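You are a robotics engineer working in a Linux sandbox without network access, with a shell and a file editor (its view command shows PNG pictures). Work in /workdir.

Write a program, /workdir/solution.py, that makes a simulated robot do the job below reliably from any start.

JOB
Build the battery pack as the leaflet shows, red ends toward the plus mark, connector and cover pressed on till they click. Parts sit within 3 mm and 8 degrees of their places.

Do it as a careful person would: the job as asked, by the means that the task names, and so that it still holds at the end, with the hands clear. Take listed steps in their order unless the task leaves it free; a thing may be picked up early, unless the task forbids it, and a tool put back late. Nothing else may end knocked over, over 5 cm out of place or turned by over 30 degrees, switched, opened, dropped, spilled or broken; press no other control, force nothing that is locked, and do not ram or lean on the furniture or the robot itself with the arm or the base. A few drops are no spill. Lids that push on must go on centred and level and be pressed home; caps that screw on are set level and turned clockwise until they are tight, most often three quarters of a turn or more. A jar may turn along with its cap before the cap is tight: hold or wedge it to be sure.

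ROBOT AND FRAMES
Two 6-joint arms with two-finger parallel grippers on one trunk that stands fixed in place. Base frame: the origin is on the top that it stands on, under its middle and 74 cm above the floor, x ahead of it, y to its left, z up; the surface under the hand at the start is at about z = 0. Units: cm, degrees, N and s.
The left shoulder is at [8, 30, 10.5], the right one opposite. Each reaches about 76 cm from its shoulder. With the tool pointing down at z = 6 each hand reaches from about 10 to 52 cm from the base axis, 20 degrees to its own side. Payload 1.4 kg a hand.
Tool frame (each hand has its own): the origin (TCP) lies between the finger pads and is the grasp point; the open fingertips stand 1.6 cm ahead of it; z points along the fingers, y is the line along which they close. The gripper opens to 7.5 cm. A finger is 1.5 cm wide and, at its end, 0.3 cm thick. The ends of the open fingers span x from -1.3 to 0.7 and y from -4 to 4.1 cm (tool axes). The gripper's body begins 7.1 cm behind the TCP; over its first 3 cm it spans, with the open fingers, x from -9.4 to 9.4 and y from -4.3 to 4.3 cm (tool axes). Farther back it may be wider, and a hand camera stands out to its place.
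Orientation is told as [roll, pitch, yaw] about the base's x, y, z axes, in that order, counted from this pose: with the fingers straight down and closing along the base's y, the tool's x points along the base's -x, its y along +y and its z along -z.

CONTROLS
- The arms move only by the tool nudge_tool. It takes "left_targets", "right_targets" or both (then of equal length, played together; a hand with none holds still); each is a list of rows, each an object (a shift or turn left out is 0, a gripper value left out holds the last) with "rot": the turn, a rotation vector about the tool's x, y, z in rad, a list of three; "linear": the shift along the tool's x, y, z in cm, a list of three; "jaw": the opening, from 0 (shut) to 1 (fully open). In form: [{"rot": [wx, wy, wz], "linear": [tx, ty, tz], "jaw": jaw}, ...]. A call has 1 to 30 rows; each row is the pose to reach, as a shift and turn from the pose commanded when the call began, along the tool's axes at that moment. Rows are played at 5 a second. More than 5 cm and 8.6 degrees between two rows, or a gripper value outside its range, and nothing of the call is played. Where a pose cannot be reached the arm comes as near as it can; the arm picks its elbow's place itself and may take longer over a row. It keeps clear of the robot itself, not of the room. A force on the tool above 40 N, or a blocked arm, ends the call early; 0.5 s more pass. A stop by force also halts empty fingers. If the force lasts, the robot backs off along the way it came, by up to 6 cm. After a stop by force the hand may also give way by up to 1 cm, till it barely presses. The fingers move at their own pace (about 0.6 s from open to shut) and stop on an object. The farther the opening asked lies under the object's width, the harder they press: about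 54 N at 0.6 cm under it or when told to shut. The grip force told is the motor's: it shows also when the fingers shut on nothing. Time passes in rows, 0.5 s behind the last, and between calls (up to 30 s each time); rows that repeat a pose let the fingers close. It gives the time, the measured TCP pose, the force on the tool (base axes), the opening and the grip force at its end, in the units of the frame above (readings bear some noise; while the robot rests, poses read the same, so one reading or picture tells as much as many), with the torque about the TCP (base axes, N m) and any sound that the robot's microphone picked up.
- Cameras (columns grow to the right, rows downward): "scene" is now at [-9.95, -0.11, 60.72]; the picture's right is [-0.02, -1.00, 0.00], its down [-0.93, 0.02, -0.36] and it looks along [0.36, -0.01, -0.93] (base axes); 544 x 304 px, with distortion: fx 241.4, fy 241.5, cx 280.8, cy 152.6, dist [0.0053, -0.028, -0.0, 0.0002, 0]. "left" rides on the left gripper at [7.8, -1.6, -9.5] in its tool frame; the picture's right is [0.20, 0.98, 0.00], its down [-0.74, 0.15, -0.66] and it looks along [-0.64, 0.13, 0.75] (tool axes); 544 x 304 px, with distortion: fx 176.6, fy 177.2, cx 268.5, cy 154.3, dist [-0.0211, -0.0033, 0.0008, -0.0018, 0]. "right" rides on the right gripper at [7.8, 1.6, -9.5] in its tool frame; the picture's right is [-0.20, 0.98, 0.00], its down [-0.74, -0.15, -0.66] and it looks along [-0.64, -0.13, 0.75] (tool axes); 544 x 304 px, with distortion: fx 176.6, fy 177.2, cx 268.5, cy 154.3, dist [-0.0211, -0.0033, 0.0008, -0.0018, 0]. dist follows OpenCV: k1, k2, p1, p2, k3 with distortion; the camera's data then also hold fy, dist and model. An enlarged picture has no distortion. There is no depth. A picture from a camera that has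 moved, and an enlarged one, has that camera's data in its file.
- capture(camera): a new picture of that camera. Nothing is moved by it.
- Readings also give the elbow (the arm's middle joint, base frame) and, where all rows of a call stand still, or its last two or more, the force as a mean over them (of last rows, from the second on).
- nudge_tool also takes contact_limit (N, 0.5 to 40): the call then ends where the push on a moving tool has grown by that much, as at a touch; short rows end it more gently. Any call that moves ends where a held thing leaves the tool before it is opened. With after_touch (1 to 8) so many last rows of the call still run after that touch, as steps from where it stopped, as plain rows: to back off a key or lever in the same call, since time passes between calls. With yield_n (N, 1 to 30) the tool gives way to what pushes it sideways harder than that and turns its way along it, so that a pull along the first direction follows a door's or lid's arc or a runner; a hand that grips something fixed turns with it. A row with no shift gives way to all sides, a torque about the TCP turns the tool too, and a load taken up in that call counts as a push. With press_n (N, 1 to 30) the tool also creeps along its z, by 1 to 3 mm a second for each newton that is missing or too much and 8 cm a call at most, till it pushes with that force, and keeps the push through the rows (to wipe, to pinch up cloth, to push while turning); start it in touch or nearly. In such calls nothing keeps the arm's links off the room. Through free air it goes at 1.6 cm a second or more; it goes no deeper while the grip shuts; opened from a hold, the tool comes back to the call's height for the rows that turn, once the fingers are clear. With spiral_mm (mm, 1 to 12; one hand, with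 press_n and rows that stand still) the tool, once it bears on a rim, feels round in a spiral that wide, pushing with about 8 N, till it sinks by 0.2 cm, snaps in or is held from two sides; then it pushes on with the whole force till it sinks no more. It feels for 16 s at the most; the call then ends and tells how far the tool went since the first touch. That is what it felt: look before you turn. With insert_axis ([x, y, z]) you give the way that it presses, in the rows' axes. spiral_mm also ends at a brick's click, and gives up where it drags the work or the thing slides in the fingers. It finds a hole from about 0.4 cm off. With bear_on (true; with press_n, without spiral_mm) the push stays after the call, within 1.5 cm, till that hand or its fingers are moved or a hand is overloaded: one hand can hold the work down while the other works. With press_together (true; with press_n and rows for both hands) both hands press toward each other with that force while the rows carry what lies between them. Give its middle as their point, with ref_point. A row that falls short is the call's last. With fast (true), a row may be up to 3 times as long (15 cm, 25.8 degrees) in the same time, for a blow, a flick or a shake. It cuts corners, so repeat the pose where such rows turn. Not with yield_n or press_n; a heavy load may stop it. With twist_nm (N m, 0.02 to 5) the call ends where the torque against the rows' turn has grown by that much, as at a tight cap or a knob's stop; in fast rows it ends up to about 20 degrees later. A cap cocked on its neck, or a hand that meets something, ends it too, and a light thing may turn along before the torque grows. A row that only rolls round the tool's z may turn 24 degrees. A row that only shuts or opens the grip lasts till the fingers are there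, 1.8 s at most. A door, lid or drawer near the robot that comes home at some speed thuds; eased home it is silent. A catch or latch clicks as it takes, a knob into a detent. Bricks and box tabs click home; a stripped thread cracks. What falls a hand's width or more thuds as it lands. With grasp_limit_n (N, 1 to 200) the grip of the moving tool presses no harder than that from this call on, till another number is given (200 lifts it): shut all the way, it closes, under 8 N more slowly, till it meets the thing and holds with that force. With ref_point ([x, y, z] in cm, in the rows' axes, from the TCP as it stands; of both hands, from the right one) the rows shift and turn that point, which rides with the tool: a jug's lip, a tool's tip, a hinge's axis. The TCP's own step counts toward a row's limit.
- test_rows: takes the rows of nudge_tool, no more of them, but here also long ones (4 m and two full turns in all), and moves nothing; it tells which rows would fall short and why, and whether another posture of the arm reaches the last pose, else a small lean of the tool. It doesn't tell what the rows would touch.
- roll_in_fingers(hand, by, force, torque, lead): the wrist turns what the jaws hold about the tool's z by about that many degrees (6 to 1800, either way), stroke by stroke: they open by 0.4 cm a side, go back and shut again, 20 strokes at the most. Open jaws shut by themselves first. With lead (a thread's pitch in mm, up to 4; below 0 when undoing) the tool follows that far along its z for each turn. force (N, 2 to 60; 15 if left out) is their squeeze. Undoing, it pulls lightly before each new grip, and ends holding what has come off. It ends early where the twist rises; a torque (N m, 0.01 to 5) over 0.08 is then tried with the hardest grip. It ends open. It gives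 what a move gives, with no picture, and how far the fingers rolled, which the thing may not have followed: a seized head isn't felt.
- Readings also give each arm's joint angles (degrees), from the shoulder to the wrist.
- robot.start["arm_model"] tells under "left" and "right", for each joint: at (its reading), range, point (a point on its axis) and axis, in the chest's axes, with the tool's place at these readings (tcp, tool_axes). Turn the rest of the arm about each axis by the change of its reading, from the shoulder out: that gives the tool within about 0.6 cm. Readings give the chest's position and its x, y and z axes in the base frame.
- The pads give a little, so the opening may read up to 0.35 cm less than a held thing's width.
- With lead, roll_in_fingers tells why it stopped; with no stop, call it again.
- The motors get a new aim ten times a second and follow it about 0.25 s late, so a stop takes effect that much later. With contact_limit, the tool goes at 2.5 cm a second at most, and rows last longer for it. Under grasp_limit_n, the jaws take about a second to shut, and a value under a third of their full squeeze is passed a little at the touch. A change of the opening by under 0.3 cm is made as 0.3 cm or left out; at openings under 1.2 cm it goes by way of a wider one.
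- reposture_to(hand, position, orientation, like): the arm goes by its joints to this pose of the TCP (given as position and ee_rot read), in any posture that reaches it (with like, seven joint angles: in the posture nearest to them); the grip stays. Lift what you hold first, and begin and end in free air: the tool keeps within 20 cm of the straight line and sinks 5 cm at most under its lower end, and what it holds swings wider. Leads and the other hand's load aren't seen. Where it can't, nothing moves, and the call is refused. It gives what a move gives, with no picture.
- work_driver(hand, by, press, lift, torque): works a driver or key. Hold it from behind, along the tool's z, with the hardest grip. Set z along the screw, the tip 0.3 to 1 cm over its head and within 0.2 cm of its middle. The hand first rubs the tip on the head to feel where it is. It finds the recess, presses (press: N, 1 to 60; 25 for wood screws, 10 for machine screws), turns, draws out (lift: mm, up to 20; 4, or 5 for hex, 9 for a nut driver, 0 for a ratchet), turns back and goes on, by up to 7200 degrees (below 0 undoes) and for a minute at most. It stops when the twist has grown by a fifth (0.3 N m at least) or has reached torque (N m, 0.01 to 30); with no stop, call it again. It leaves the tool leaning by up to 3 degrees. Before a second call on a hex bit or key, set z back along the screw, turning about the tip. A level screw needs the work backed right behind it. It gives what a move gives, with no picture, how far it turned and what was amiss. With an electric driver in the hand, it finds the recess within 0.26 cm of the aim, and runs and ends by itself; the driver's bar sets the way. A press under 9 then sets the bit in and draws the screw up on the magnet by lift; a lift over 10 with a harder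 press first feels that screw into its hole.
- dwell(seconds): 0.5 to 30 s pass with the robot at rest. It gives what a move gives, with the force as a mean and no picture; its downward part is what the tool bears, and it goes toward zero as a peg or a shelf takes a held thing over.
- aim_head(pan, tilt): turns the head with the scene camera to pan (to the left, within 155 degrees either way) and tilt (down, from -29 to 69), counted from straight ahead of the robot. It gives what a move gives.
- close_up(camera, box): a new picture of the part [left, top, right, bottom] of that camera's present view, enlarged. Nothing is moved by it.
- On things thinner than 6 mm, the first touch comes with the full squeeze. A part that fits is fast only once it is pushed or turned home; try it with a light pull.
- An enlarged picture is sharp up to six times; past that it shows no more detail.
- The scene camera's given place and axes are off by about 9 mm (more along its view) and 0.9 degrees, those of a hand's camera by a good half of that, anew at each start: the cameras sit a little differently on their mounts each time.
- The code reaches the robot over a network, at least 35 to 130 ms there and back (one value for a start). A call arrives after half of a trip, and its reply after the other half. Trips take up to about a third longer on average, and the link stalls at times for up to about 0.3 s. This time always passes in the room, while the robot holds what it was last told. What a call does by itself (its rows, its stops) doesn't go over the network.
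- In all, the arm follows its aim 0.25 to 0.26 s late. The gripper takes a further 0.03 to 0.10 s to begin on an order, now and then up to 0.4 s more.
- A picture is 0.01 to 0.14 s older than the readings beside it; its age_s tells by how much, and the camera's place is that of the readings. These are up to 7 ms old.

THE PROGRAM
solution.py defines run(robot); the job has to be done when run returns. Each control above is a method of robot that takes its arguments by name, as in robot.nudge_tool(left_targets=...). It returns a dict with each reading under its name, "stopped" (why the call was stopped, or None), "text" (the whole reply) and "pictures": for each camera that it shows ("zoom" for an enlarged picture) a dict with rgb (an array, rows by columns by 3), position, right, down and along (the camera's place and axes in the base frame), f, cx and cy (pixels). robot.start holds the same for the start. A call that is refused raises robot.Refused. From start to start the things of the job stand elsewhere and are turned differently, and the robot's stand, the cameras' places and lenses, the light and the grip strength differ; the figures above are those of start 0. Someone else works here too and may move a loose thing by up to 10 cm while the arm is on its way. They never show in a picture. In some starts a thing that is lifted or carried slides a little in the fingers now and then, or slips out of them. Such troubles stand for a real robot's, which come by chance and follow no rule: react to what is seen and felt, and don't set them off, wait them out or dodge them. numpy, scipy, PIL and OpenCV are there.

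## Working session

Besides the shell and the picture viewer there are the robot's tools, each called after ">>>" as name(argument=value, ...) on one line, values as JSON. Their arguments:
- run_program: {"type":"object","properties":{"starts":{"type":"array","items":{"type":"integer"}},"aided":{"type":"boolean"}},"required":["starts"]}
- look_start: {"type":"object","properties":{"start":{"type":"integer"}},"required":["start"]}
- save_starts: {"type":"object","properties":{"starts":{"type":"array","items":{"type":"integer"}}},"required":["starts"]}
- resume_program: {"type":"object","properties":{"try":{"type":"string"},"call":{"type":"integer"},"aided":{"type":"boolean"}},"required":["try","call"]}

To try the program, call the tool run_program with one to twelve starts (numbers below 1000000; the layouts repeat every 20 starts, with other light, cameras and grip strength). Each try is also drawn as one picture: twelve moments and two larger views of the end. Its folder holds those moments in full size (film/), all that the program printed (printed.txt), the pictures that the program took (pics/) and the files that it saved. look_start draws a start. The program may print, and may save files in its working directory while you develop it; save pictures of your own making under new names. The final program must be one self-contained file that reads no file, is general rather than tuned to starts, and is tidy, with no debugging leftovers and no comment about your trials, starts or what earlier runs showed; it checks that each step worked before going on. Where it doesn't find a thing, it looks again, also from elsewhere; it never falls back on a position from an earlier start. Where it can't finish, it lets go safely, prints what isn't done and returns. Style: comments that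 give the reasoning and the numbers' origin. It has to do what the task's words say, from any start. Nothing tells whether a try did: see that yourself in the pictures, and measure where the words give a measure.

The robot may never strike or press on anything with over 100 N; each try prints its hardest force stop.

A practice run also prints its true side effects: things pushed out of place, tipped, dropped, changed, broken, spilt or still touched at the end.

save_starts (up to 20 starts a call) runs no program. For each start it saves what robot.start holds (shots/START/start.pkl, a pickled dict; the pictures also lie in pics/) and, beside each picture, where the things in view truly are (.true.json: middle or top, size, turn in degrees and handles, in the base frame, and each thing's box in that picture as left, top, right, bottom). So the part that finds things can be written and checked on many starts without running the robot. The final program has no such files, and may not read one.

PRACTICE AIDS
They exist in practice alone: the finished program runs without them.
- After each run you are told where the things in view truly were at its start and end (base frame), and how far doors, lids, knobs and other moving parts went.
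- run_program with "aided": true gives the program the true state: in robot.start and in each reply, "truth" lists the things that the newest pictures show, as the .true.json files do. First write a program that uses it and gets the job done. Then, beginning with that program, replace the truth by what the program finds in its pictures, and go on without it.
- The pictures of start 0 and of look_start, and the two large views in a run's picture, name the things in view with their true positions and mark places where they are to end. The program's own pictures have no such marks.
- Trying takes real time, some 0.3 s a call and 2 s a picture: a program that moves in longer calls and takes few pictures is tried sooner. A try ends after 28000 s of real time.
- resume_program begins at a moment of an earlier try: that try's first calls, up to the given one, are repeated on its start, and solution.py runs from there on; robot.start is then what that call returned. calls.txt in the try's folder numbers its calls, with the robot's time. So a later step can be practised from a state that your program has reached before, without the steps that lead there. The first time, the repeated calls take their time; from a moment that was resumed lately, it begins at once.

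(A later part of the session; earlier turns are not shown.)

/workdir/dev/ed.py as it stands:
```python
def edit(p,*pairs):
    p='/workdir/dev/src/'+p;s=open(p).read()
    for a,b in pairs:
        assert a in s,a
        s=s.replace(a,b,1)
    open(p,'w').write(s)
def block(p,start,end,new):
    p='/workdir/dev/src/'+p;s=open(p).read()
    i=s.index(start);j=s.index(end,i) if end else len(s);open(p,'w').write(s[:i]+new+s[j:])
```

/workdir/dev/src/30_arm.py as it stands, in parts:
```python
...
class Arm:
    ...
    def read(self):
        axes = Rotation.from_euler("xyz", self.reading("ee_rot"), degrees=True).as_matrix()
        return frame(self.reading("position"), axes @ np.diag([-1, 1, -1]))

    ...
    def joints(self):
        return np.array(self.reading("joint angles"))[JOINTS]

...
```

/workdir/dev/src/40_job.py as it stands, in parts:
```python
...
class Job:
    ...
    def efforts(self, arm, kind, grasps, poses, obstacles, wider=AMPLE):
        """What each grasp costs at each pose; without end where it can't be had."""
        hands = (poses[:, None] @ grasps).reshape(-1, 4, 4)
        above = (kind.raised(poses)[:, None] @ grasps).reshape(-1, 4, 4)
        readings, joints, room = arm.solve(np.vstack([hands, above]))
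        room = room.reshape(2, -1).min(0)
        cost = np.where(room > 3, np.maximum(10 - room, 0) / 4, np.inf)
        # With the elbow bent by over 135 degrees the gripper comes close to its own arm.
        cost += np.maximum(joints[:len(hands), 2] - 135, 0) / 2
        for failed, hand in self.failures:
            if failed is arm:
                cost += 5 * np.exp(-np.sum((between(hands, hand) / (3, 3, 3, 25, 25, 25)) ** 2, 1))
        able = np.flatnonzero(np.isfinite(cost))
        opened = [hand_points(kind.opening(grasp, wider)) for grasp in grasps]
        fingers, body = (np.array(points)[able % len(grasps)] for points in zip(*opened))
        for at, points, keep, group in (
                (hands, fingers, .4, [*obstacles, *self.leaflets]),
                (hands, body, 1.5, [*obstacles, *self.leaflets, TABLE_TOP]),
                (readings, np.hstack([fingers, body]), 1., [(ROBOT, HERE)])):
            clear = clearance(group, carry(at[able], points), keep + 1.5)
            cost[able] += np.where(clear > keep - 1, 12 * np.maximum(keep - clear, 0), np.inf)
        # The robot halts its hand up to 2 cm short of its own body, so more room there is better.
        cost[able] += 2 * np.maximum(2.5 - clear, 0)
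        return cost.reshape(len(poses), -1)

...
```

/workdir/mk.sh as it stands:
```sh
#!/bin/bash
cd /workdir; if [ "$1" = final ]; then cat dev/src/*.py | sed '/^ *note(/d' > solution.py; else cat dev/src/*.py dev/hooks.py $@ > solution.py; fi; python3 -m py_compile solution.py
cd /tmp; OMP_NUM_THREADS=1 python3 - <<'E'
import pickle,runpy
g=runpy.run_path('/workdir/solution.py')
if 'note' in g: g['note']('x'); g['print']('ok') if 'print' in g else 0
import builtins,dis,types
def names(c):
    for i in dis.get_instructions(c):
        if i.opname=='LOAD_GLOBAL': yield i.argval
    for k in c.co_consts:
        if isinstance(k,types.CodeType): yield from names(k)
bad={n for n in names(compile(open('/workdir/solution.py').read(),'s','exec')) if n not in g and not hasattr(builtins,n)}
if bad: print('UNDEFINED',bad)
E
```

```bash
cd /workdir; sed -n 471,940p dev/src/40_job.py
```

```text
    def park(self, but=None):
        """One arm works at a time, while the other is parked."""
        for arm in self.rig.arms:
            if arm is not but and norm(arm.joints - PARKED) > 10:
                self.swing(arm, PARKED)
        self.busy = but

    def rise(self, arm):
        """Lifts the hand and its load to the height for travelling."""
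        points = carry(arm.hand @ arm.grip, arm.load.kind.shape.box) if arm.load else arm.tips
        arm.shift(max(SAFE + .2 - points[:, 2].min(), 0) * Z, longest=(1.2, 8))
        note("   rise lag", round(norm(between(arm.read, arm.commanded)[:3]), 2)) if norm(between(arm.read, arm.commanded)[:3]) > .7 else 0
        # A free hand comes to rest within a centimetre of its command.
        if arm.load and norm(between(arm.read, arm.commanded)[:3]) > 1.6:
            arm.relax()
            part = arm.unload()
            arm.set_gap(arm.gap + 1)
            raise Trouble(f"the {part.kind.name} is held back by something", part)

    def step_aside(self, arm, kind, hand):
        """Thin parts are looked at between the open fingers from 4 cm beside the hand's pose,
        where their faces show."""
        aside = frame(np.sign(arm.mount[1, 3]) * 4 * (kind is not COVER) * Y)
        stands = hand @ np.array([aside, inv(aside), HERE])
        clear = clearance(self.tall, carry(stands, np.vstack(hand_points(WIDE))))
        good = (arm.solve(stands)[2] > 1) & (clear > 2.2)
        self.travel(arm, stands[np.argmax(good | (0, 0, 1))], WIDE)

    def feel(self, arm, level):
        """Sets the fingertips on what lies under them, with about 3 N; tells how far over
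        a level that is."""
        if not arm.shift((level - .7 - arm.tips[:, 2].min()) * Z, longest=(.4, 8)):
            raise Trouble("the hand was stopped on its way down")
        arm.relax()
        return arm.tips[:, 2].min() - level

    def sound(self, arm, part):
        """How much higher than thought the ground beside a part is, if it is free to touch.
        The hand is never 0.9 cm off, so then it has met something else."""
        ground = part.pose[2, 3] + part.kind.shape.low[2]
        landed = arm.tips + (ground + .35 - arm.tips[:, 2].min()) * Z
        if clearance(self.others(part), landed) < .25:
            return 0
        over = self.feel(arm, ground)
        note("   sound", round(over, 2))
        return over * (over < .9)

    def pick(self, arm, part, grasp):
        """Takes a part up, unless it turns out to lie elsewhere."""
        kind = part.kind
        self.step_aside(arm, kind, kind.raised(part.pose) @ grasp)
        view = arm.look(around(kind.shape, part.pose, 1), 2 if kind.shape.size[0] > 10 else 2.6)
        if not self.sight_part(arm, part, view):
            return
        over = kind.shape.high[2] - carry(grasp, TIP * Z)[2] + .5
        self.travel(arm, kind.raised(part.pose) @ grasp, kind.opening(grasp))
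        arm.trim(shifted(part.pose @ grasp, over * Z), .1)
        if not self.still_there(arm, part):
            return self.rise(arm)
        if kind is not COVER:
            sight = part.pose[:3, 3] - view.eye
            part.pose = shifted(part.pose, sight / sight[2] * self.sound(arm, part))
        arm.trim(part.pose @ grasp, .07)
        self.take_hold(arm, part)
        self.loose.remove(part)
        part.home = part.pose
        self.sight_load(arm, self.look_at_tips(arm, kind), first=True)
        self.rise(arm)

    def take_hold(self, arm, part):
        kind = part.kind
        arm.set_gap(0)
        # The pads square the part up and centre it.
        grip = inv(arm.hand) @ part.pose
        square = Rotation.align_vectors([Y], [grip[:3, :3] @ np.round(grip[1, :3])])[0].as_matrix()
        grip = frame(grip[:3, 3] * (1, 0, 1), square @ grip[:3, :3])
        if not arm.grips(kind.span(inv(grip))):
            arm.set_gap(kind.opening(inv(grip)))
            raise Trouble(f"the fingers didn't close on the {kind.name}", part)
        arm.load, arm.grip = part, grip

    def line_up(self, arm, pose):
        """Brings the held part just over a pose. The readings are good for a short way only,
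        so it is looked at till the last correction is a small one."""
        kind = arm.load.kind
        goal = kind.raised(pose, kind.entry + .45)
        for _ in range(4):
            view = self.look_at_tips(arm, kind)
            self.sight_jig(arm, view)
            self.sight_load(arm, view)
            miss = carry(arm.hand @ arm.grip, kind.shape.box) - carry(goal, kind.shape.box)
            note("   miss", np.abs(miss).max(0))
            near = np.abs(miss).max() < .5
            arm.trim(goal @ inv(arm.grip), .04 if near else .15)
            if near:
                return

    def work_in(self, arm, pose):
        """Lowers the held part into its seat.

        The soft arm gives about 5 N for each centimetre that the command lies beyond what it
        touches. A part that bears on a wall jams when it is dragged, so it is lifted and
        set on again a little aside.
        """
        kind = arm.load.kind
        self.travel(arm, kind.raised(pose) @ inv(arm.grip))
        depth = min(kind.entry - carry(pose, kind.shape.box)[:, 2].min(), 1.8)
        away = -unit(np.cross(np.cross(Z, arm.hand[:3, 0]), Z))
        # Glare lengthens the part's near end, so it seems 0.06 cm nearer the camera than it
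        # is. A plate's far wall has no lead-in, so plates keep 0.05 toward the near one.
        aim = shifted(pose, -.06 * away * (kind is not COVER) - .05 * X * (kind in PLATES.values()))
        for tap, (along, across) in enumerate(TAPS):
            self.line_up(arm, shifted(aim, along * away + across * np.cross(Z, away)))
            down = (arm.hand @ arm.grip)[2, 3] - pose[2, 3] + max(.9 - depth, 0)
            arm.shift(-down * Z, longest=(.25, 8))
            if kind is not CELL:
                arm.play(shifted(arm.commanded, WIGGLE))
            arm.relax()
            held = arm.hand @ arm.grip
            miss = between(pose, held)
            note("left", miss, along, across)
            if norm(miss[:2]) < .6 and miss[2] < kind.proud:
                return
            # A wall's top is felt 0.1 cm too high. If it seems higher still, the part hangs
            # lower than thought, and so lies farther along the camera's line of sight.
            ray, lower = held[:3, 3] - (arm.hand @ arm.mount)[:3, 3], miss[2] - depth - .1
            if tap == 0 and lower > .12:
                arm.grip = inv(arm.hand) @ shifted(held, -ray / ray[2] * min(lower, .5))
            arm.shift(max(depth + .6 - between(pose, arm.hand @ arm.grip)[2], .5) * Z)
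        raise Trouble(f"the {kind.name} doesn't go into its seat")

    def looks_seated(self, arm, part, hand):
        self.rise(arm)
        self.step_aside(arm, part.kind, shifted(hand, 3 * Z))
        view = arm.look(around(part.kind.shape, part.pose, 0), 2.)
        self.sight_jig(arm, view)
        fit = Fit(part.kind.shape, part.pose, [view], [arm.fingers, *self.others(part)],
                  (.05, .003, .3, .03, 2, .03), part.pose, (16, 6, 3))
        note("seated", part.kind.name, between(part.pose, fit.pose).round(2), round(fit.quality, 2))
        return -.4 < fit.step[2] < .2 + part.kind.catch and fit.quality > .15

    def handiest(self, part):
        """An arm, and its hand's pose with the fingertips on the middle of a part's top. The
        arm at work and its present posture are the best known."""
        kind = part.kind
        touches = shifted(kind.grasps, kind.shape.high * Z - carry(kind.grasps, TIP_MIDDLE[None])[:, 0])
        cost = np.array([self.efforts(arm, kind, touches, part.pose[None], [])[0] + kind.costs
                         + 5 * (arm is not self.busy)
                         + norm(between(arm.hand, part.pose @ touches)[:, 3:], axis=1) / 30
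                         for arm in self.rig.arms])
        a, t = np.unravel_index(cost.argmin(), cost.shape)
        return self.rig.arms[a], part.pose @ touches[t]

    def poise(self, part, gap):
        """Brings fingertips over the middle of a part's top."""
        arm, hand = self.handiest(part)
        self.travel(arm, part.kind.raised(part.pose) @ inv(part.pose) @ hand, gap)
        self.sight_jig(arm, self.look_at_tips(arm, part.kind))
        arm.trim(shifted(hand, 1.2 * Z), .07)
        return arm, hand

    def feels_seated(self, part):
        """With one end on a wall, a part's middle stands 0.45 cm too high."""
        arm, _ = self.poise(part, 0)
        over = self.feel(arm, carry(part.pose, part.kind.shape.high * Z)[2])
        note("   felt", round(over, 2))
        self.rise(arm)
        return abs(over - part.kind.catch) < .3

    def press_home(self, part):
        """Presses on the part's middle; true once its catch is heard. Through a grip the
        bending wrist would prise it up again, and on a single point it would tip; so the
        fingertips stand on it, a little apart."""
        arm, hand = self.poise(part, .4 * part.kind.width)
        for _ in range(16):
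            # Catches take at 24 N at the most; the robot stops itself at 40 N.
            if self.rig.latched or arm.reading("wrist_force")[2] > 30:
                break
            drift = np.clip(between(hand, arm.hand)[:3], -.2, .2) * (1, 1, 0)
            arm.shift(-.7 * Z - drift, longest=(.25, 8))
            note("   press", between(hand, arm.hand), arm.reading("wrist_force"))
        arm.relax()
        self.rise(arm)
        return self.rig.latched

    def place(self, arm, seat, pose, grasp):
        part = arm.load
        self.rig.latched = False
        self.work_in(arm, pose)
        arm.set_gap(part.kind.release)
        part.pose, arm.load = pose, None
        self.built.append(part)
        self.unchecked = seat, arm, pose @ grasp

    def check(self, seat, arm, hand):
        """Makes sure of the part that was set in last. If it doesn't sit, it is taken out."""
        part, kind = self.built[-1], seat.kind
        # A picture tells heights poorly, so touch has the last word.
        seated = self.looks_seated(arm, part, hand) or self.feels_seated(part)
        if seated and (not kind.catch or self.press_home(part)):
            self.open.remove(seat)
            self.unchecked = None
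            return
        self.unchecked, self.stray = None, self.built.pop()
        if looker := self.locate(part):
            self.fetch(looker, part)
        raise Trouble(f"the {kind.name} doesn't sit in its seat")

    def set_down(self, arm, pose):
        """Stands the held part on the table and lets it go."""
        part = arm.load
        self.travel(arm, part.kind.raised(pose) @ inv(arm.grip))
        arm.trim(shifted(pose, .7 * Z) @ inv(arm.grip), .2)
        arm.shift(-1.6 * Z, longest=(.25, 8))
        arm.relax()
        arm.set_gap(part.kind.opening(inv(arm.grip)))
        part.pose, arm.load = pose, None
        self.loose.append(part)
        self.rise(arm)

    def free_hands(self):
        """Gets the hands up and empty, whatever has gone wrong."""
        for arm in self.rig.arms:
            self.rise(arm)
            if arm.load:
                places = np.array([*self.clear_places(arm.load), arm.load.home])
                cost = self.efforts(arm, arm.load.kind, inv(arm.grip)[None], places, self.others())
                cost[-1] = 10
                self.set_down(arm, places[cost.argmin()])

    # -- getting back what has fallen

    def look_twice(self, place):
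        """An arm, and its searches of two views of a place, from 4.5 cm to either side. Where
        the place is hard to reach they are taken from nearer the jig's front."""
        ways = np.array(list(itertools.product(range(0, 180, 30), (0, 5, 10))))
        spots = (*place[:2, 3], SAFE + 1.2) + ways[:, 1:] * unit((-10, 0, 0) - place[:3, 3] * (1, 1, 0))
        yaws = np.degrees(np.arctan2(place[1, 0], place[0, 0])) + ways[:, :1]
        pairs = (frame(spots) @ turn(yaws * Z))[:, None] @ frame(np.outer((-4.5, 4.5), Y))
        cost = np.array([self.efforts(arm, CELL, CELL.grasps, np.vstack(pairs), [], WIDE)
                         .reshape(len(pairs), 2, -1).sum(1) + CELL.costs + (arm is not self.busy)
                         + 3 * np.sin(np.radians(ways[:, :1])) + ways[:, 1:] for arm in self.rig.arms])
        a, pair, grasp = np.unravel_index(cost.argmin(), cost.shape)
        arm, searches = self.rig.arms[a], []
        for hand in pairs[pair] @ CELL.grasps[grasp]:
            self.travel(arm, hand, WIDE)
            view = arm.look(zoom=1.9)
            if JIG.clearance(HERE, place[None, :3, 3], 9) < 6:
                self.sight_jig(arm, view)
            searches.append(Search(view, []))
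            searches[-1].hide([arm.fingers, *self.tall, *[(p.kind.halo, p.pose) for p in self.loose]])
        return arm, searches

    def may_rest(self, kind, pose):
        """Whether a part could lie so: the right way up for its kind, on something and in nothing."""
        others = [TABLE_TOP, *self.others()]
        skins = np.vstack([carry(at, shape.skin[0]) for shape, at in others])
        gap = min(clearance(others, carry(pose, kind.shape.skin[0])),
                  clearance([(kind.shape, pose)], skins))
        return pose[2, 2] > .6 and -.55 < gap < .7 and not self.taken(kind, pose)

    def guesses(self, part, first, second):
        """Kinds and rough poses for a stray part: in a seat, or within 13 cm of where it was
        lost, on the table, the jig, the case or the cells."""
        def near(points):
            return norm((points - part.pose[:3, 3])[..., :2], axis=-1) < 13

        yield from ((seat.kind, seat.pose) for seat in self.open
                    if seat.kind is part.kind.upright and near(seat.pose[:3, 3]))
        for kind, level in itertools.product(part.kind.upright.forms, (.01, FLOOR, RIM, FLOOR + 1.8)):
            first.supports = [(Shape([centred((400, 400, level), TABLE)]), frame(level / 2 * Z))]
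            found = [pose for pose, _ in first.find(kind.shape, kind.key, near)]
            for pose in [pose for pose in found if not self.taken(kind, pose)][:2]:
                pose = first.climb(kind.shape, kind.key, pose, second)[-1]
                if kind is CELL:        # it is round, so any side may count as its top
                    pose = pose @ turn(np.degrees(np.arctan2(-pose[2, 1], pose[2, 2])) * X)
                yield from ((kind, pose), (kind, pose @ HALF_TURN))

    def locate(self, part):
        """Finds how a stray part lies; gives the arm that has seen it, if any."""
        self.loose = [other for other in self.loose if other is not part]
        for _ in range(2):
            arm, searches = self.look_twice(part.pose)
            found = [(0, None, None)]
            for kind, guess in self.guesses(part, *searches):
                fit = Fit(kind.shape, guess, [search.view for search in searches], self.others(),
                          (.2, .15, .2, .1 if kind is CELL else 5, 2, 2), guess)
                if self.may_rest(kind, fit.pose):
                    shares = [s.score(kind.shape, kind.key, fit.pose[None])[1] for s in searches]
                    found.append((np.mean(shares) * fit.quality, kind, fit.pose))
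            note("   located", [(round(float(m), 2), f is f.upright, *p[:3, 3].round(1).tolist()) for m, f, p in sorted(found[1:], key=lambda f: -f[0])[:4]])
            merit, kind, pose = max(found, key=lambda f: f[0])
            if merit < .2:
                self.phantoms.append(part)
                return None
            before, part.kind, part.pose = part.pose, kind, pose
            if norm(between(before, pose)[:2]) < 4:     # else it is looked at from nearer
                break
        return arm

    def fetch(self, looker, part):
        """Takes a part up however it lies, and turns it upright. It may lie among other things,
        so the fingers open only a little wider than it is."""
        kind, wider = part.kind, (1.2, .5)
        cost = np.array([[self.efforts(arm, kind, kind.grasps, part.pose[None], self.others(), w)[0]
                          + kind.costs + 2 * (arm is not looker) - w for w in wider]
                         for arm in self.rig.arms])
        if np.isinf(cost.min()):
            raise Trouble(f"no grasp reaches the {kind.name}")
        a, w, g = np.unravel_index(cost.argmin(), cost.shape)
        arm, grasp = self.rig.arms[a], kind.grasps[g]
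        note("   fetch", arm.side, wider[w], grasp[:3, 3], grasp[:3, 2], cost.min().round(1), part.pose[:3, 3], part.pose[:3, 2])
        self.failures.append((arm, part.pose @ grasp))
        over = kind.shape.high[2] - carry(grasp, TIP * Z)[2] + .7
        hover = part.pose @ frame(over * Z)
        self.travel(arm, kind.raised(hover) @ grasp, kind.opening(grasp, wider[w]))
        arm.trim(hover @ grasp, .07)
        # A flat part has to be taken right at the ground, so the fingers go on till they bear.
        arm.shift(-(over + .5 * (kind is not kind.upright)) * part.pose[:3, 2], longest=(.4, 8))
        arm.relax()
        self.take_hold(arm, part)
        self.rise(arm)
        self.sight_load(arm, self.look_at_tips(arm, kind), first=True)
        if kind is not kind.upright:
            self.hand_over(arm)
        self.stray = None

    def meeting(self, giver, taker):
        """Where two hands can both hold a toppled part, each leaning by 45 degrees to its own
        side: the pose of the part as an upright one, and both grasps on it."""
        kind = giver.load.kind.upright
        poses = np.array([self.rig.base @ frame((x, 0, z)) @ turn(yaw * Z) @ turn(roll * X)
                          for x, z, yaw, roll in itertools.product(
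                              (24, 32), (12, 17), range(0, 360, 30), (-45, 45))])

        def costs(arm, grasps):
            return sum(self.efforts(arm, kind, grasps @ step, poses, []) for step in (HERE, BACK))

        taking, plans = costs(taker, kind.grasps) + kind.costs, []
        for held in inv(giver.grip @ giver.load.kind.turns @ TOPPLE):
            cost = taking + costs(giver, held[None])
            for g, grasp in enumerate(kind.grasps):
                fingers, body = (carry(grasp, points) for points in hand_points(kind.opening(grasp)))
                cost[:, g] += (12 * max(.8 - giver.fingers[0].clearance(held, fingers).min(), 0)
                               + max(6 - cdist(body, carry(held, hand_points(0)[1])).min(), 0))
            p, g = np.unravel_index(cost.argmin(), cost.shape)
            plans.append((cost.min(), poses[p], held, kind.grasps[g]))
        cost, *plan = min(plans, key=lambda plan: plan[0])
        note("   hand over", cost.round(1), (inv(self.rig.base) @ plan[0])[:3, 3], plan[0][:3, 0], plan[1][:3, 3], plan[1][:3, 0], plan[2][:3, 3], plan[2][:3, 0])
        if cost > 15:
            raise Trouble(f"the hands can't pass the {kind.name} between them")
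        return plan

    def hand_over(self, giver):
        """Stands a toppled part up by passing it to the other hand, at right angles to the first."""
        taker = self.rig.partner(giver)
        lying, (pose, held, grasp) = giver.load, self.meeting(giver, taker)
        part, views = Part(lying.kind.upright, pose), []
        # Each hand comes and goes along its own fingers.
        self.travel(giver, pose @ held @ BACK)
        self.swing(taker, taker.solve((pose @ grasp @ BACK)[None])[1][0], part.kind.opening(grasp))
        try:
            giver.trim(pose @ held, .2)
            for aside in (-2.5, 2.5):
                taker.trim(pose @ grasp @ frame((0, aside, -3.5)), .5)
                views.append(taker.look(around(part.kind.shape, pose, 1.5), 2.))
            fit = Fit(part.kind.shape, giver.hand @ inv(held), views, [giver.fingers, *self.others()],
                      np.repeat((.4, 3), 3), reaches=(28, 10, 4, 2.5))
            if fit.quality < .3:
                raise Trouble(f"the {part.kind.name} isn't to be made out in the other hand")
            part.pose, part.home = fit.pose, lying.home
            for short in (2, 0):
                taker.trim(fit.pose @ grasp @ frame(-short * Z), .1)
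            self.take_hold(taker, part)
            giver.load = None
            giver.set_gap(giver.gap + 1.2)
        finally:
            for arm in sorted((giver, taker), key=lambda arm: arm.load is not None):
                arm.play([arm.commanded @ BACK])

    def retrieve(self):
        """Sees to a stray part. It may have fallen into a seat, or stand well where it is."""
        part = self.stray
        if arm := self.locate(part):
            kind, corners = part.kind, carry(part.pose, part.kind.shape.box)
            seats = [(seat, pose) for seat in self.open for pose in seat.pose @ kind.turns
                     if seat.kind is kind
                     and np.all(np.abs(between(pose, part.pose)) < (.35, .35, .45, 8, 8, 8))]
            if seats:
                seat, part.pose = seats[0]
                self.built.append(part)
                self.unchecked = seat, *self.handiest(part)
            # A thin part's roll is hard to tell from above, and the pads right up to 30 degrees.
            elif (kind is not kind.upright or np.any(np.abs(part.pose[2, :2]) > (.14, .5))
                  or corners[:, 2].min() > .9 or JIG.clearance(HERE, corners).min() < 1):
                self.fetch(arm, part)
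        self.stray = None

    # -- the whole job

    def advance(self):
        """Brings one more part to its seat, or nearer to it."""
        seats = next(seats for step in STEPS if (seats := [seat for seat in step if seat in self.open]))
        kind = seats[0].kind
        if not self.known(kind):
            self.comb(kind)
        # A hand pose counts as a failure till it has proved good, so another is tried next.
        for _ in range(3):
            arm, part, grasp, seat, pose = self.plan(seats)
            self.failures.append((arm, part.pose @ grasp))
            self.pick(arm, part, grasp)
            if arm.load:
                break
        else:
            raise Trouble(f"the {kind.name} keeps turning up elsewhere")
        self.failures[-1] = arm, pose @ grasp
        if seat:
            self.place(arm, seat, pose, grasp)
        else:
            self.set_down(arm, pose)
        self.failures.pop()

    def build(self):
        """After any trouble the hands are freed and the table is looked over anew."""
        for _ in range(TROUBLES):
            try:
                self.free_hands()
                if self.stray:
                    self.retrieve()
                    self.free_hands()
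                self.survey()
                for arm in self.rig.arms:
                    if not arm.met_jig:
                        self.meet_jig(arm)
                while self.open:
                    if not self.unchecked:
                        self.advance()
                    if self.unchecked:
                        self.check(*self.unchecked)
                return
            except self.rig.mishaps as mishap:
                note("TROUBLE", mishap)
                print(f"Trouble: {mishap}.")
                self.stray = getattr(mishap, "stray", None) or self.stray

    def withdraw(self):
        """Lets go of what is still held and takes the hands clear."""
        for _ in range(3):
            with contextlib.suppress(*self.rig.mishaps):
                self.free_hands()
                self.park()
                return
        print("Not done: the hands aren't clear.")


def run(robot):
    job = Job(robot)
    try:
        job.build()
    finally:
        job.withdraw()
    if job.open:
        print("Not done:", ", ".join(seat.kind.name for seat in job.open))
    else:
        print("The pack is built.")
```

```bash
cd /workdir; cp -r dev/src dev/src_v6; python3 - <<'E'
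exec(open('/workdir/dev/ed.py').read())
edit('40_job.py',("""        # With the elbow bent by over 135 degrees the gripper comes close to its own arm.
        cost += np.maximum(joints[:len(hands), 2] - 135, 0) / 2
""","""        # With the elbow bent by over 135 degrees the gripper comes close to its own arm;
        # by under 38, a small step of the hand is a large one of the joints.
        elbow = joints[:, 2].reshape(2, -1)
        cost += (np.maximum(elbow[0] - 135, 0) + np.maximum(38 - elbow.min(0), 0)) / 2
"""))
E
./mk.sh
```

```text
(no output)
```

>>> run_program(starts=[1020,1016,1003,2000,2001,2002,2006,2008,2012,2015,2016,2019], aided=true)

```text
start 1020: the program ran to its end; ended at 714 s after 480 calls; force stops 0; side effects: none; picture: runs/051_start1020/film.png
truly, at the start (base frame, cm): battery cell middle [15.9, 22.5, 1.5], turned 90.0 degrees; battery cell middle [15.9, 17.9, 1.5], turned 90.0 degrees; battery cell middle [15.9, 13.3, 1.5], turned 90.0 degrees; battery cell middle [15.9, 8.7, 1.5], turned 90.0 degrees; battery cell middle [15.9, 4.1, 1.5], turned 90.0 degrees; battery cell middle [15.4, -2.8, 1.4], turned 92.0 degrees; blue contact plate middle [15.9, -16.9, 1.4], turned -90.0 degrees; white contact plate middle [15.9, -6.5, 1.4], turned -90.0 degrees; white contact plate middle [15.9, -22.1, 1.4], turned -90.0 degrees; red contact plate middle [15.9, -11.7, 1.4], turned -90.0 degrees; protection board middle [0.6, -16.3, 0.9], turned 78.0 degrees; battery connector middle [36.0, -4.7, 0.8], turned -18.0 degrees; battery cover middle [38.2, 11.1, 0.6], turned -87.0 degrees; lid hinge middle [28.9, 36.0, 1.4], turned 0.0 degrees; lid hinge middle [28.9, 41.0, 1.4], turned 0.0 degrees; flat battery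 middle [37.4, 46.0, 1.3], turned -90.0 degrees
truly, at the end (base frame, cm): battery connector middle [28.3, -12.3, 2.0], turned -91.0 degrees; battery cover middle [28.3, 0.0, 2.8], turned -90.0 degrees; processor middle [21.4, 51.8, 1.0], turned 0.0 degrees; radio card middle [21.4, 45.0, 1.0], turned -90.0 degrees; speaker middle [28.9, 52.5, 1.4], turned -90.0 degrees; memory stick middle [14.6, 39.8, 1.0], turned -90.0 degrees; speaker middle [28.9, 47.3, 1.4], turned -90.0 degrees; port board middle [21.4, 38.5, 1.3], turned -90.0 degrees; lid hinge middle [28.9, 41.0, 1.4], turned 0.0 degrees; coin cell middle [21.4, 33.0, 1.0], turned -90.0 degrees; lid hinge middle [28.9, 36.0, 1.4], turned 0.0 degrees; flat battery middle [37.4, 46.0, 1.3], turned -90.0 degrees; leaflet middle [54.3, 74.0, 13.3], turned -90.0 degrees
The pack is built.

start 1016: the program ran to its end; ended at 654 s after 472 calls; force stops 0; side effects: none; picture: runs/051_start1016/film.png
truly, at the start (base frame, cm): battery cell middle [25.9, 22.5, 1.5], turned 90.0 degrees; battery cell middle [25.9, 17.9, 1.5], turned 90.0 degrees; battery cell middle [25.6, 13.3, 1.5], turned 90.0 degrees; battery cell middle [25.9, 8.7, 1.5], turned 90.0 degrees; battery cell middle [25.9, 4.1, 1.5], turned 90.0 degrees; battery cell middle [26.0, -0.5, 1.5], turned 90.0 degrees; blue contact plate middle [25.9, -16.9, 1.4], turned -90.0 degrees; white contact plate middle [25.9, -6.5, 1.4], turned -90.0 degrees; white contact plate middle [25.9, -22.1, 1.4], turned -90.0 degrees; red contact plate middle [25.9, -11.7, 1.4], turned -90.0 degrees; protection board middle [45.2, -14.7, 1.2], turned -115.0 degrees; battery connector middle [34.3, -18.3, 0.8], turned -54.0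 degrees; battery cover middle [47.6, 10.7, 0.6], turned -90.0 degrees; lid hinge middle [38.9, 36.0, 1.4], turned 0.0 degrees; coin cell middle [31.4, 33.0, 1.0], turned -90.0 degrees; lid hinge middle [38.9, 41.0, 1.4], turned 0.0 degrees
truly, at the end (base frame, cm): battery connector middle [38.3, -12.3, 2.0], turned -90.0 degrees; battery cover middle [38.3, 0.0, 2.8], turned -90.0 degrees; memory stick middle [24.6, 50.0, 1.0], turned -90.0 degrees; memory stick middle [24.6, 39.8, 1.0], turned -90.0 degrees; processor middle [31.4, 51.8, 1.0], turned 0.0 degrees; radio card middle [31.4, 45.0, 1.0], turned -90.0 degrees; port board middle [31.4, 38.5, 1.3], turned -90.0 degrees; speaker middle [38.9, 52.5, 1.4], turned -90.0 degrees; speaker middle [38.9, 47.3, 1.4], turned -90.0 degrees; coin cell middle [31.4, 33.0, 1.0], turned -90.0 degrees; lid hinge middle [38.9, 41.0, 1.4], turned 0.0 degrees; lid hinge middle [38.9, 36.0, 1.4], turned 0.0 degrees; flat battery middle [47.4, 46.0, 1.3], turned -90.0 degrees
The pack is built.

start 1003: the program ran to its end; ended at 791 s after 555 calls; force stops 0; side effects: none; picture: runs/051_start1003/film.png
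truly, at the start (base frame, cm): battery cell middle [25.9, 22.5, 1.5], turned 90.0 degrees; battery cell middle [25.9, 17.9, 1.5], turned 90.0 degrees; battery cell middle [25.9, 13.3, 1.5], turned 90.0 degrees; battery cell middle [25.9, 8.7, 1.5], turned 90.0 degrees; battery cell middle [25.9, 4.1, 1.5], turned 90.0 degrees; battery cell middle [25.9, -0.5, 1.5], turned 90.0 degrees; blue contact plate middle [25.9, -16.9, 1.4], turned -90.0 degrees; white contact plate middle [25.9, -6.5, 1.4], turned -90.0 degrees; white contact plate middle [25.9, -22.1, 1.4], turned -90.0 degrees; red contact plate middle [25.9, -11.7, 1.4], turned -90.0 degrees; protection board middle [36.6, -27.7, 0.9], turned -44.0 degrees; battery connector middle [35.3, -18.3, 0.8], turned 131.0 degrees; battery cover middle [47.6, 3.3, 0.6], turned -91.0 degrees; lid hinge middle [38.9, 36.0, 1.4], turned 0.0 degrees; coin cell middle [31.4, 33.0, 1.0], turned -90.0 degrees; lid hinge middle [38.9, 41.0, 1.4], turned 0.0 degrees
truly, at the end (base frame, cm): battery connector middle [38.3, -12.3, 2.0], turned 89.0 degrees; battery cover middle [38.3, 0.0, 2.8], turned -90.0 degrees; memory stick middle [24.6, 50.0, 1.0], turned -90.0 degrees; memory stick middle [24.6, 39.8, 1.0], turned -90.0 degrees; processor middle [31.4, 51.8, 1.0], turned 0.0 degrees; radio card middle [31.4, 45.0, 1.0], turned -90.0 degrees; port board middle [31.4, 38.5, 1.3], turned -90.0 degrees; speaker middle [38.9, 52.5, 1.4], turned -90.0 degrees; speaker middle [38.9, 47.3, 1.4], turned -90.0 degrees; coin cell middle [31.4, 33.0, 1.0], turned -90.0 degrees; lid hinge middle [38.9, 41.0, 1.4], turned 0.0 degrees; lid hinge middle [38.9, 36.0, 1.4], turned 0.0 degrees; flat battery middle [47.4, 46.0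, 1.3], turned -90.0 degrees
The pack is built.

start 2000: the program ran to its end; ended at 921 s after 611 calls; force stops 1, the hardest at 40 N; side effects: none; picture: runs/051_start2000/film.png
truly, at the start (base frame, cm): battery cell middle [15.9, 22.5, 1.5], turned 90.0 degrees; battery cell middle [15.9, 17.9, 1.5], turned 90.0 degrees; battery cell middle [15.9, 13.3, 1.5], turned 90.0 degrees; battery cell middle [15.9, 8.7, 1.5], turned 90.0 degrees; battery cell middle [15.9, 4.1, 1.5], turned 90.0 degrees; battery cell middle [15.4, -2.8, 1.4], turned 92.0 degrees; blue contact plate middle [15.9, -16.9, 1.4], turned -90.0 degrees; white contact plate middle [15.9, -6.5, 1.4], turned -90.0 degrees; white contact plate middle [15.9, -22.1, 1.4], turned -90.0 degrees; red contact plate middle [15.9, -11.7, 1.4], turned -90.0 degrees; protection board middle [0.6, -16.3, 0.9], turned 78.0 degrees; battery connector middle [36.0, -4.7, 0.8], turned -18.0 degrees; battery cover middle [38.2, 11.1, 0.6], turned -87.0 degrees; lid hinge middle [28.9, 36.0, 1.4], turned 0.0 degrees; lid hinge middle [28.9, 41.0, 1.4], turned 0.0 degrees; flat battery middle [37.4, 46.0, 1.3], turned -90.0 degrees
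truly, at the end (base frame, cm): battery connector middle [28.3, -12.3, 2.0], turned -90.0 degrees; battery cover middle [28.3, 0.0, 2.8], turned -90.0 degrees; processor middle [21.4, 51.8, 1.0], turned 0.0 degrees; radio card middle [21.4, 45.0, 1.0], turned -90.0 degrees; speaker middle [28.9, 52.5, 1.4], turned -90.0 degrees; memory stick middle [14.6, 39.8, 1.0], turned -90.0 degrees; speaker middle [28.9, 47.3, 1.4], turned -90.0 degrees; port board middle [21.4, 38.5, 1.3], turned -90.0 degrees; lid hinge middle [28.9, 41.0, 1.4], turned 0.0 degrees; coin cell middle [21.4, 33.0, 1.0], turned -90.0 degrees; lid hinge middle [28.9, 36.0, 1.4], turned 0.0 degrees; flat battery middle [37.4, 46.0, 1.3], turned -90.0 degrees; leaflet middle [54.3, 74.0, 13.3], turned -90.0 degrees
Trouble: the arm was stopped on its way.
Trouble: the white plate doesn't sit in its seat.
The pack is built.

start 2001: the program ran to its end; ended at 757 s after 519 calls; force stops 0; side effects: none; picture: runs/051_start2001/film.png
truly, at the start (base frame, cm): battery cell middle [25.9, 22.5, 1.5], turned 90.0 degrees; battery cell middle [25.9, 17.9, 1.5], turned 90.0 degrees; battery cell middle [25.9, 13.3, 1.5], turned 90.0 degrees; battery cell middle [25.9, 8.7, 1.5], turned 90.0 degrees; battery cell middle [25.9, 4.1, 1.5], turned 90.0 degrees; battery cell middle [25.9, -0.5, 1.5], turned 90.0 degrees; blue contact plate middle [25.9, -16.9, 1.4], turned -90.0 degrees; white contact plate middle [25.9, -6.5, 1.4], turned -90.0 degrees; white contact plate middle [25.9, -22.1, 1.4], turned -90.0 degrees; red contact plate middle [25.9, -11.7, 1.4], turned -90.0 degrees; protection board middle [43.1, -19.0, 0.9], turned -109.0 degrees; battery connector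 middle [43.5, 13.5, 0.8], turned -179.0 degrees; battery cover middle [50.0, 9.8, 0.6], turned -92.0 degrees; lid hinge middle [38.9, 36.0, 1.4], turned 0.0 degrees; coin cell middle [31.4, 33.0, 1.0], turned -90.0 degrees; lid hinge middle [38.9, 41.0, 1.4], turned 0.0 degrees
truly, at the end (base frame, cm): battery connector middle [38.3, -12.3, 2.0], turned 90.0 degrees; battery cover middle [38.3, 0.0, 2.8], turned -90.0 degrees; memory stick middle [24.6, 50.0, 1.0], turned -90.0 degrees; processor middle [31.4, 51.8, 1.0], turned 0.0 degrees; memory stick middle [24.6, 39.8, 1.0], turned -90.0 degrees; radio card middle [31.4, 45.0, 1.0], turned -90.0 degrees; port board middle [31.4, 38.5, 1.3], turned -90.0 degrees; speaker middle [38.9, 52.5, 1.4], turned -90.0 degrees; speaker middle [38.9, 47.3, 1.4], turned -90.0 degrees; coin cell middle [31.4, 33.0, 1.0], turned -90.0 degrees; lid hinge middle [38.9, 41.0, 1.4], turned 0.0 degrees; lid hinge middle [38.9, 36.0, 1.4], turned 0.0 degrees; flat battery middle [47.4, 46.0, 1.3], turned -90.0 degrees
The pack is built.

start 2002: the program ran to its end; ended at 747 s after 487 calls; force stops 0; side effects: none; picture: runs/051_start2002/film.png
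truly, at the start (base frame, cm): battery cell middle [25.9, 27.5, 1.5], turned 90.0 degrees; battery cell middle [25.9, 22.9, 1.5], turned 90.0 degrees; battery cell middle [25.9, 18.3, 1.5], turned 90.0 degrees; battery cell middle [25.9, 13.7, 1.5], turned 90.0 degrees; battery cell middle [25.9, 9.1, 1.5], turned 90.0 degrees; battery cell middle [26.2, 2.2, 1.4], turned 90.0 degrees; blue contact plate middle [25.9, -11.9, 1.4], turned -90.0 degrees; white contact plate middle [25.9, -1.5, 1.4], turned -90.0 degrees; white contact plate middle [25.9, -17.1, 1.4], turned -90.0 degrees; red contact plate middle [25.9, -6.7, 1.4], turned -90.0 degrees; protection board middle [37.7, -15.1, 0.9], turned 0.0 degrees; battery connector middle [51.6, -5.5, 0.8], turned -139.0 degrees; battery cover middle [48.5, 14.1, 0.6], turned -82.0 degrees; lid hinge middle [38.9, 41.0, 1.4], turned 0.0 degrees; coin cell middle [31.4, 38.0, 1.0], turned -90.0 degrees; port board middle [31.4, 43.5, 1.3], turned -90.0 degrees
truly, at the end (base frame, cm): battery connector middle [38.3, -7.3, 2.0], turned 90.0 degrees; battery cover middle [38.3, 5.0, 2.8], turned -90.0 degrees; memory stick middle [24.6, 55.0, 1.0], turned -90.0 degrees; memory stick middle [24.6, 44.8, 1.0], turned -90.0 degrees; radio card middle [31.4, 50.0, 1.0], turned -90.0 degrees; processor middle [31.4, 56.8, 1.0], turned 0.0 degrees; port board middle [31.4, 43.5, 1.3], turned -90.0 degrees; coin cell middle [31.4, 38.0, 1.0], turned -90.0 degrees; speaker middle [38.9, 52.3, 1.4], turned -90.0 degrees; lid hinge middle [38.9, 46.0, 1.4], turned 0.0 degrees; speaker middle [38.9, 57.5, 1.4], turned -90.0 degrees; lid hinge middle [38.9, 41.0, 1.4], turned 0.0 degrees; flat battery middle [47.4, 51.0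, 1.3], turned -90.0 degrees
The pack is built.

start 2006: the program ran to its end; ended at 693 s after 490 calls; force stops 0; side effects: none; picture: runs/051_start2006/film.png
truly, at the start (base frame, cm): battery cell middle [25.9, 27.5, 1.5], turned 90.0 degrees; battery cell middle [25.9, 22.9, 1.5], turned 90.0 degrees; battery cell middle [25.9, 18.3, 1.5], turned 90.0 degrees; battery cell middle [25.9, 13.7, 1.5], turned 90.0 degrees; battery cell middle [25.9, 9.1, 1.5], turned 90.0 degrees; battery cell middle [25.9, 4.5, 1.5], turned 90.0 degrees; blue contact plate middle [25.9, -11.9, 1.4], turned -90.0 degrees; white contact plate middle [25.9, -17.1, 1.4], turned -90.0 degrees; protection board middle [42.8, -21.6, 0.9], turned -32.0 degrees; battery connector middle [32.9, -23.0, 0.8], turned -138.0 degrees; battery cover middle [47.7, 19.5, 0.6], turned -81.0 degrees; lid hinge middle [38.9, 41.0, 1.4], turned 0.0 degrees; coin cell middle [31.4, 38.0, 1.0], turned -90.0 degrees; port board middle [31.4, 43.5, 1.3], turned -90.0 degrees; lid hinge middle [38.9, 46.0, 1.4], turned 0.0 degrees; radio card middle [31.4, 50.0, 1.0], turned -90.0 degrees
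truly, at the end (base frame, cm): battery connector middle [38.3, -7.3, 2.0], turned -90.0 degrees; battery cover middle [38.3, 5.0, 2.8], turned -90.0 degrees; memory stick middle [24.6, 55.0, 1.0], turned -90.0 degrees; memory stick middle [24.6, 44.8, 1.0], turned -90.0 degrees; radio card middle [31.4, 50.0, 1.0], turned -90.0 degrees; processor middle [31.4, 56.8, 1.0], turned 0.0 degrees; port board middle [31.4, 43.5, 1.3], turned -90.0 degrees; coin cell middle [31.4, 38.0, 1.0], turned -90.0 degrees; speaker middle [38.9, 52.3, 1.4], turned -90.0 degrees; speaker middle [38.9, 57.5, 1.4], turned -90.0 degrees; lid hinge middle [38.9, 46.0, 1.4], turned 0.0 degrees; lid hinge middle [38.9, 41.0, 1.4], turned 0.0 degrees; flat battery middle [47.4, 51.0, 1.3], turned -90.0 degrees
The pack is built.

start 2008: the program ran to its end; ended at 666 s after 482 calls; force stops 0; side effects: none; picture: runs/051_start2008/film.png
truly, at the start (base frame, cm): battery cell middle [25.9, 12.5, 1.5], turned 90.0 degrees; battery cell middle [25.9, 7.9, 1.5], turned 90.0 degrees; battery cell middle [25.9, 3.3, 1.5], turned 90.0 degrees; battery cell middle [25.9, -1.3, 1.5], turned 90.0 degrees; battery cell middle [25.9, -5.9, 1.5], turned 90.0 degrees; battery cell middle [25.9, -10.5, 1.5], turned 90.0 degrees; blue contact plate middle [25.9, -26.9, 1.4], turned -90.0 degrees; white contact plate middle [25.9, -16.5, 1.4], turned -90.0 degrees; white contact plate middle [25.9, -32.1, 1.4], turned -90.0 degrees; red contact plate middle [25.9, -21.7, 1.4], turned -90.0 degrees; protection board middle [31.6, -39.7, 0.9], turned 166.0 degrees; battery connector middle [51.6, -22.3, 0.8], turned -7.0 degrees; battery cover middle [48.0, -5.2,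 0.6], turned 82.0 degrees; lid hinge middle [38.9, 31.0, 1.4], turned 0.0 degrees; lid hinge middle [38.9, 26.0, 1.4], turned 0.0 degrees; speaker middle [38.9, 37.3, 1.4], turned -90.0 degrees
truly, at the end (base frame, cm): battery connector middle [38.3, -22.3, 2.0], turned 90.0 degrees; battery cover middle [38.3, -10.0, 2.8], turned -90.0 degrees; memory stick middle [24.6, 40.0, 1.0], turned -90.0 degrees; processor middle [31.4, 41.8, 1.0], turned 0.0 degrees; radio card middle [31.4, 35.0, 1.0], turned -90.0 degrees; memory stick middle [24.6, 29.8, 1.0], turned -90.0 degrees; speaker middle [38.9, 42.5, 1.4], turned -90.0 degrees; speaker middle [38.9, 37.3, 1.4], turned -90.0 degrees; port board middle [31.4, 28.5, 1.3], turned -90.0 degrees; lid hinge middle [38.9, 31.0, 1.4], turned 0.0 degrees; coin cell middle [31.4, 23.0, 1.0], turned -90.0 degrees; lid hinge middle [38.9, 26.0, 1.4], turned 0.0 degrees; flat battery middle [47.4, 36.0, 1.3], turned -90.0 degrees
The pack is built.

start 2012: the program ran to its end; ended at 695 s after 490 calls; force stops 0; side effects: none; picture: runs/051_start2012/film.png
truly, at the start (base frame, cm): battery cell middle [20.9, 22.5, 1.5], turned 90.0 degrees; battery cell middle [20.9, 17.9, 1.5], turned 90.0 degrees; battery cell middle [20.9, 13.3, 1.5], turned 90.0 degrees; battery cell middle [20.8, 8.7, 1.5], turned 90.0 degrees; battery cell middle [20.9, 4.1, 1.5], turned 90.0 degrees; battery cell middle [20.9, -0.5, 1.5], turned 90.0 degrees; blue contact plate middle [20.9, -16.9, 1.4], turned -90.0 degrees; white contact plate middle [20.9, -6.5, 1.4], turned -90.0 degrees; white contact plate middle [20.9, -22.1, 1.4], turned -90.0 degrees; red contact plate middle [20.9, -11.7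, 1.4], turned -90.0 degrees; protection board middle [33.4, -23.6, 0.9], turned 29.0 degrees; battery connector middle [8.2, 2.0, 0.8], turned 35.0 degrees; battery cover middle [43.9, 9.0, 0.6], turned -90.0 degrees; lid hinge middle [33.9, 36.0, 1.4], turned 0.0 degrees; lid hinge middle [33.9, 41.0, 1.4], turned 0.0 degrees; coin cell middle [26.4, 33.0, 1.0], turned -90.0 degrees
truly, at the end (base frame, cm): battery connector middle [33.3, -12.3, 2.0], turned -90.0 degrees; battery cover middle [33.3, 0.0, 2.8], turned -90.0 degrees; memory stick middle [19.6, 50.0, 1.0], turned -90.0 degrees; processor middle [26.4, 51.8, 1.0], turned 0.0 degrees; memory stick middle [19.6, 39.8, 1.0], turned -90.0 degrees; radio card middle [26.4, 45.0, 1.0], turned -90.0 degrees; port board middle [26.4, 38.5, 1.3], turned -90.0 degrees; speaker middle [33.9, 52.5, 1.4], turned -90.0 degrees; speaker middle [33.9, 47.3, 1.4], turned -90.0 degrees; lid hinge middle [33.9, 41.0, 1.4], turned 0.0 degrees; coin cell middle [26.4, 33.0, 1.0], turned -90.0 degrees; lid hinge middle [33.9, 36.0, 1.4], turned 0.0 degrees; flat battery middle [42.4, 46.0, 1.3], turned -90.0 degrees
The pack is built.

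start 2015: the program ran to its end; ended at 705 s after 505 calls; force stops 0; side effects: none; picture: runs/051_start2015/film.png
truly, at the start (base frame, cm): battery cell middle [25.9, 22.5, 1.5], turned 90.0 degrees; battery cell middle [25.9, 17.9, 1.5], turned 90.0 degrees; battery cell middle [25.9, 13.3, 1.5], turned 90.0 degrees; battery cell middle [25.9, 8.7, 1.5], turned 90.0 degrees; battery cell middle [25.9, 4.1, 1.5], turned 90.0 degrees; battery cell middle [25.9, -0.5, 1.5], turned 90.0 degrees; blue contact plate middle [25.9, -16.9, 1.4], turned -90.0 degrees; white contact plate middle [25.9, -6.5, 1.4], turned -90.0 degrees; white contact plate middle [25.9, -22.1, 1.4], turned -90.0 degrees; red contact plate middle [25.9, -11.7, 1.4], turned -90.0 degrees; protection board middle [39.0, -22.3, 0.9], turned -16.0 degrees; battery connector middle [51.3, -27.4, 0.8], turned -12.0 degrees; battery cover middle [48.5, 10.5, 0.6], turned -96.0 degrees; lid hinge middle [38.9, 36.0, 1.4], turned 0.0 degrees; coin cell middle [31.4, 33.0, 1.0], turned -90.0 degrees; lid hinge middle [38.9, 41.0, 1.4], turned 0.0 degrees
truly, at the end (base frame, cm): battery connector middle [38.3, -12.3, 2.0], turned 90.0 degrees; battery cover middle [38.3, 0.0, 2.8], turned -90.0 degrees; memory stick middle [24.6, 50.0, 1.0], turned -90.0 degrees; memory stick middle [24.6, 39.8, 1.0], turned -90.0 degrees; processor middle [31.4, 51.8, 1.0], turned 0.0 degrees; radio card middle [31.4, 45.0, 1.0], turned -90.0 degrees; port board middle [31.4, 38.5, 1.3], turned -90.0 degrees; speaker middle [38.9, 52.5, 1.4], turned -90.0 degrees; speaker middle [38.9, 47.3, 1.4], turned -90.0 degrees; coin cell middle [31.4, 33.0, 1.0], turned -90.0 degrees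; lid hinge middle [38.9, 41.0, 1.4], turned 0.0 degrees; lid hinge middle [38.9, 36.0, 1.4], turned 0.0 degrees; flat battery middle [47.4, 46.0, 1.3], turned -90.0 degrees
The pack is built.

start 2016: the program ran to its end; ended at 663 s after 476 calls; force stops 0; side effects: none; picture: runs/051_start2016/film.png
truly, at the start (base frame, cm): battery cell middle [25.9, 22.5, 1.5], turned 90.0 degrees; battery cell middle [25.9, 17.9, 1.5], turned 90.0 degrees; battery cell middle [25.6, 13.3, 1.5], turned 90.0 degrees; battery cell middle [25.9, 8.7, 1.5], turned 90.0 degrees; battery cell middle [25.9, 4.1, 1.5], turned 90.0 degrees; battery cell middle [26.0, -0.5, 1.5], turned 90.0 degrees; blue contact plate middle [25.9, -16.9, 1.4], turned -90.0 degrees; white contact plate middle [25.9, -6.5, 1.4], turned -90.0 degrees; white contact plate middle [25.9, -22.1, 1.4], turned -90.0 degrees; red contact plate middle [25.9, -11.7, 1.4], turned -90.0 degrees; protection board middle [45.2, -14.7, 1.2], turned -115.0 degrees; battery connector middle [34.3, -18.3, 0.8], turned -54.0 degrees; battery cover middle [47.6, 10.7, 0.6], turned -90.0 degrees; lid hinge middle [38.9, 36.0, 1.4], turned 0.0 degrees; coin cell middle [31.4, 33.0, 1.0], turned -90.0 degrees; lid hinge middle [38.9, 41.0, 1.4], turned 0.0 degrees
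truly, at the end (base frame, cm): battery connector middle [38.3, -12.3, 2.0], turned -90.0 degrees; battery cover middle [38.3, 0.0, 2.8], turned -90.0 degrees; memory stick middle [24.6, 50.0, 1.0], turned -90.0 degrees; memory stick middle [24.6, 39.8, 1.0], turned -90.0 degrees; processor middle [31.4, 51.8, 1.0], turned 0.0 degrees; radio card middle [31.4, 45.0, 1.0], turned -90.0 degrees; port board middle [31.4, 38.5, 1.3], turned -90.0 degrees; speaker middle [38.9, 52.5, 1.4], turned -90.0 degrees; speaker middle [38.9, 47.3, 1.4], turned -90.0 degrees; coin cell middle [31.4, 33.0, 1.0], turned -90.0 degrees; lid hinge middle [38.9, 41.0, 1.4], turned 0.0 degrees; lid hinge middle [38.9, 36.0, 1.4], turned 0.0 degrees; flat battery middle [47.4, 46.0, 1.3], turned -90.0 degrees
The pack is built.

start 2019: the program ran to its end; ended at 638 s after 453 calls; force stops 0; side effects: none; picture: runs/051_start2019/film.png
truly, at the start (base frame, cm): battery cell middle [20.9, 17.5, 1.5], turned 90.0 degrees; battery cell middle [20.9, 12.9, 1.5], turned 90.0 degrees; battery cell middle [20.9, 8.3, 1.5], turned 90.0 degrees; battery cell middle [20.9, 3.7, 1.5], turned 90.0 degrees; battery cell middle [20.9, -0.9, 1.5], turned 90.0 degrees; battery cell middle [20.9, -5.5, 1.5], turned 90.0 degrees; blue contact plate middle [20.9, -21.9, 1.4], turned -90.0 degrees; white contact plate middle [20.9, -11.5, 1.4], turned -90.0 degrees; white contact plate middle [20.9, -27.1, 1.4], turned -90.0 degrees; red contact plate middle [20.9, -16.7, 1.4], turned -90.0 degrees; protection board middle [1.8, -13.0, 0.9], turned -32.0 degrees; battery connector middle [38.5, -33.7, 0.8], turned 22.0 degrees; battery cover middle [43.4, 17.9, 0.7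], turned -94.0 degrees; lid hinge middle [33.9, 31.0, 1.4], turned 0.0 degrees; lid hinge middle [33.9, 36.0, 1.4], turned 0.0 degrees; flat battery middle [42.4, 41.0, 1.3], turned -90.0 degrees
truly, at the end (base frame, cm): battery connector middle [33.3, -17.3, 2.0], turned 90.0 degrees; battery cover middle [33.3, -5.0, 2.8], turned -90.0 degrees; memory stick middle [19.6, 45.0, 1.0], turned -90.0 degrees; processor middle [26.4, 46.8, 1.0], turned 0.0 degrees; radio card middle [26.4, 40.0, 1.0], turned -90.0 degrees; memory stick middle [19.6, 34.8, 1.0], turned -90.0 degrees; speaker middle [33.9, 47.5, 1.4], turned -90.0 degrees; speaker middle [33.9, 42.3, 1.4], turned -90.0 degrees; port board middle [26.4, 33.5, 1.3], turned -90.0 degrees; lid hinge middle [33.9, 36.0, 1.4], turned 0.0 degrees; coin cell middle [26.4, 28.0, 1.0], turned -90.0 degrees; lid hinge middle [33.9, 31.0, 1.4], turned 0.0 degrees; flat battery middle [42.4, 41.0, 1.3], turned -90.0 degrees
The pack is built.
```

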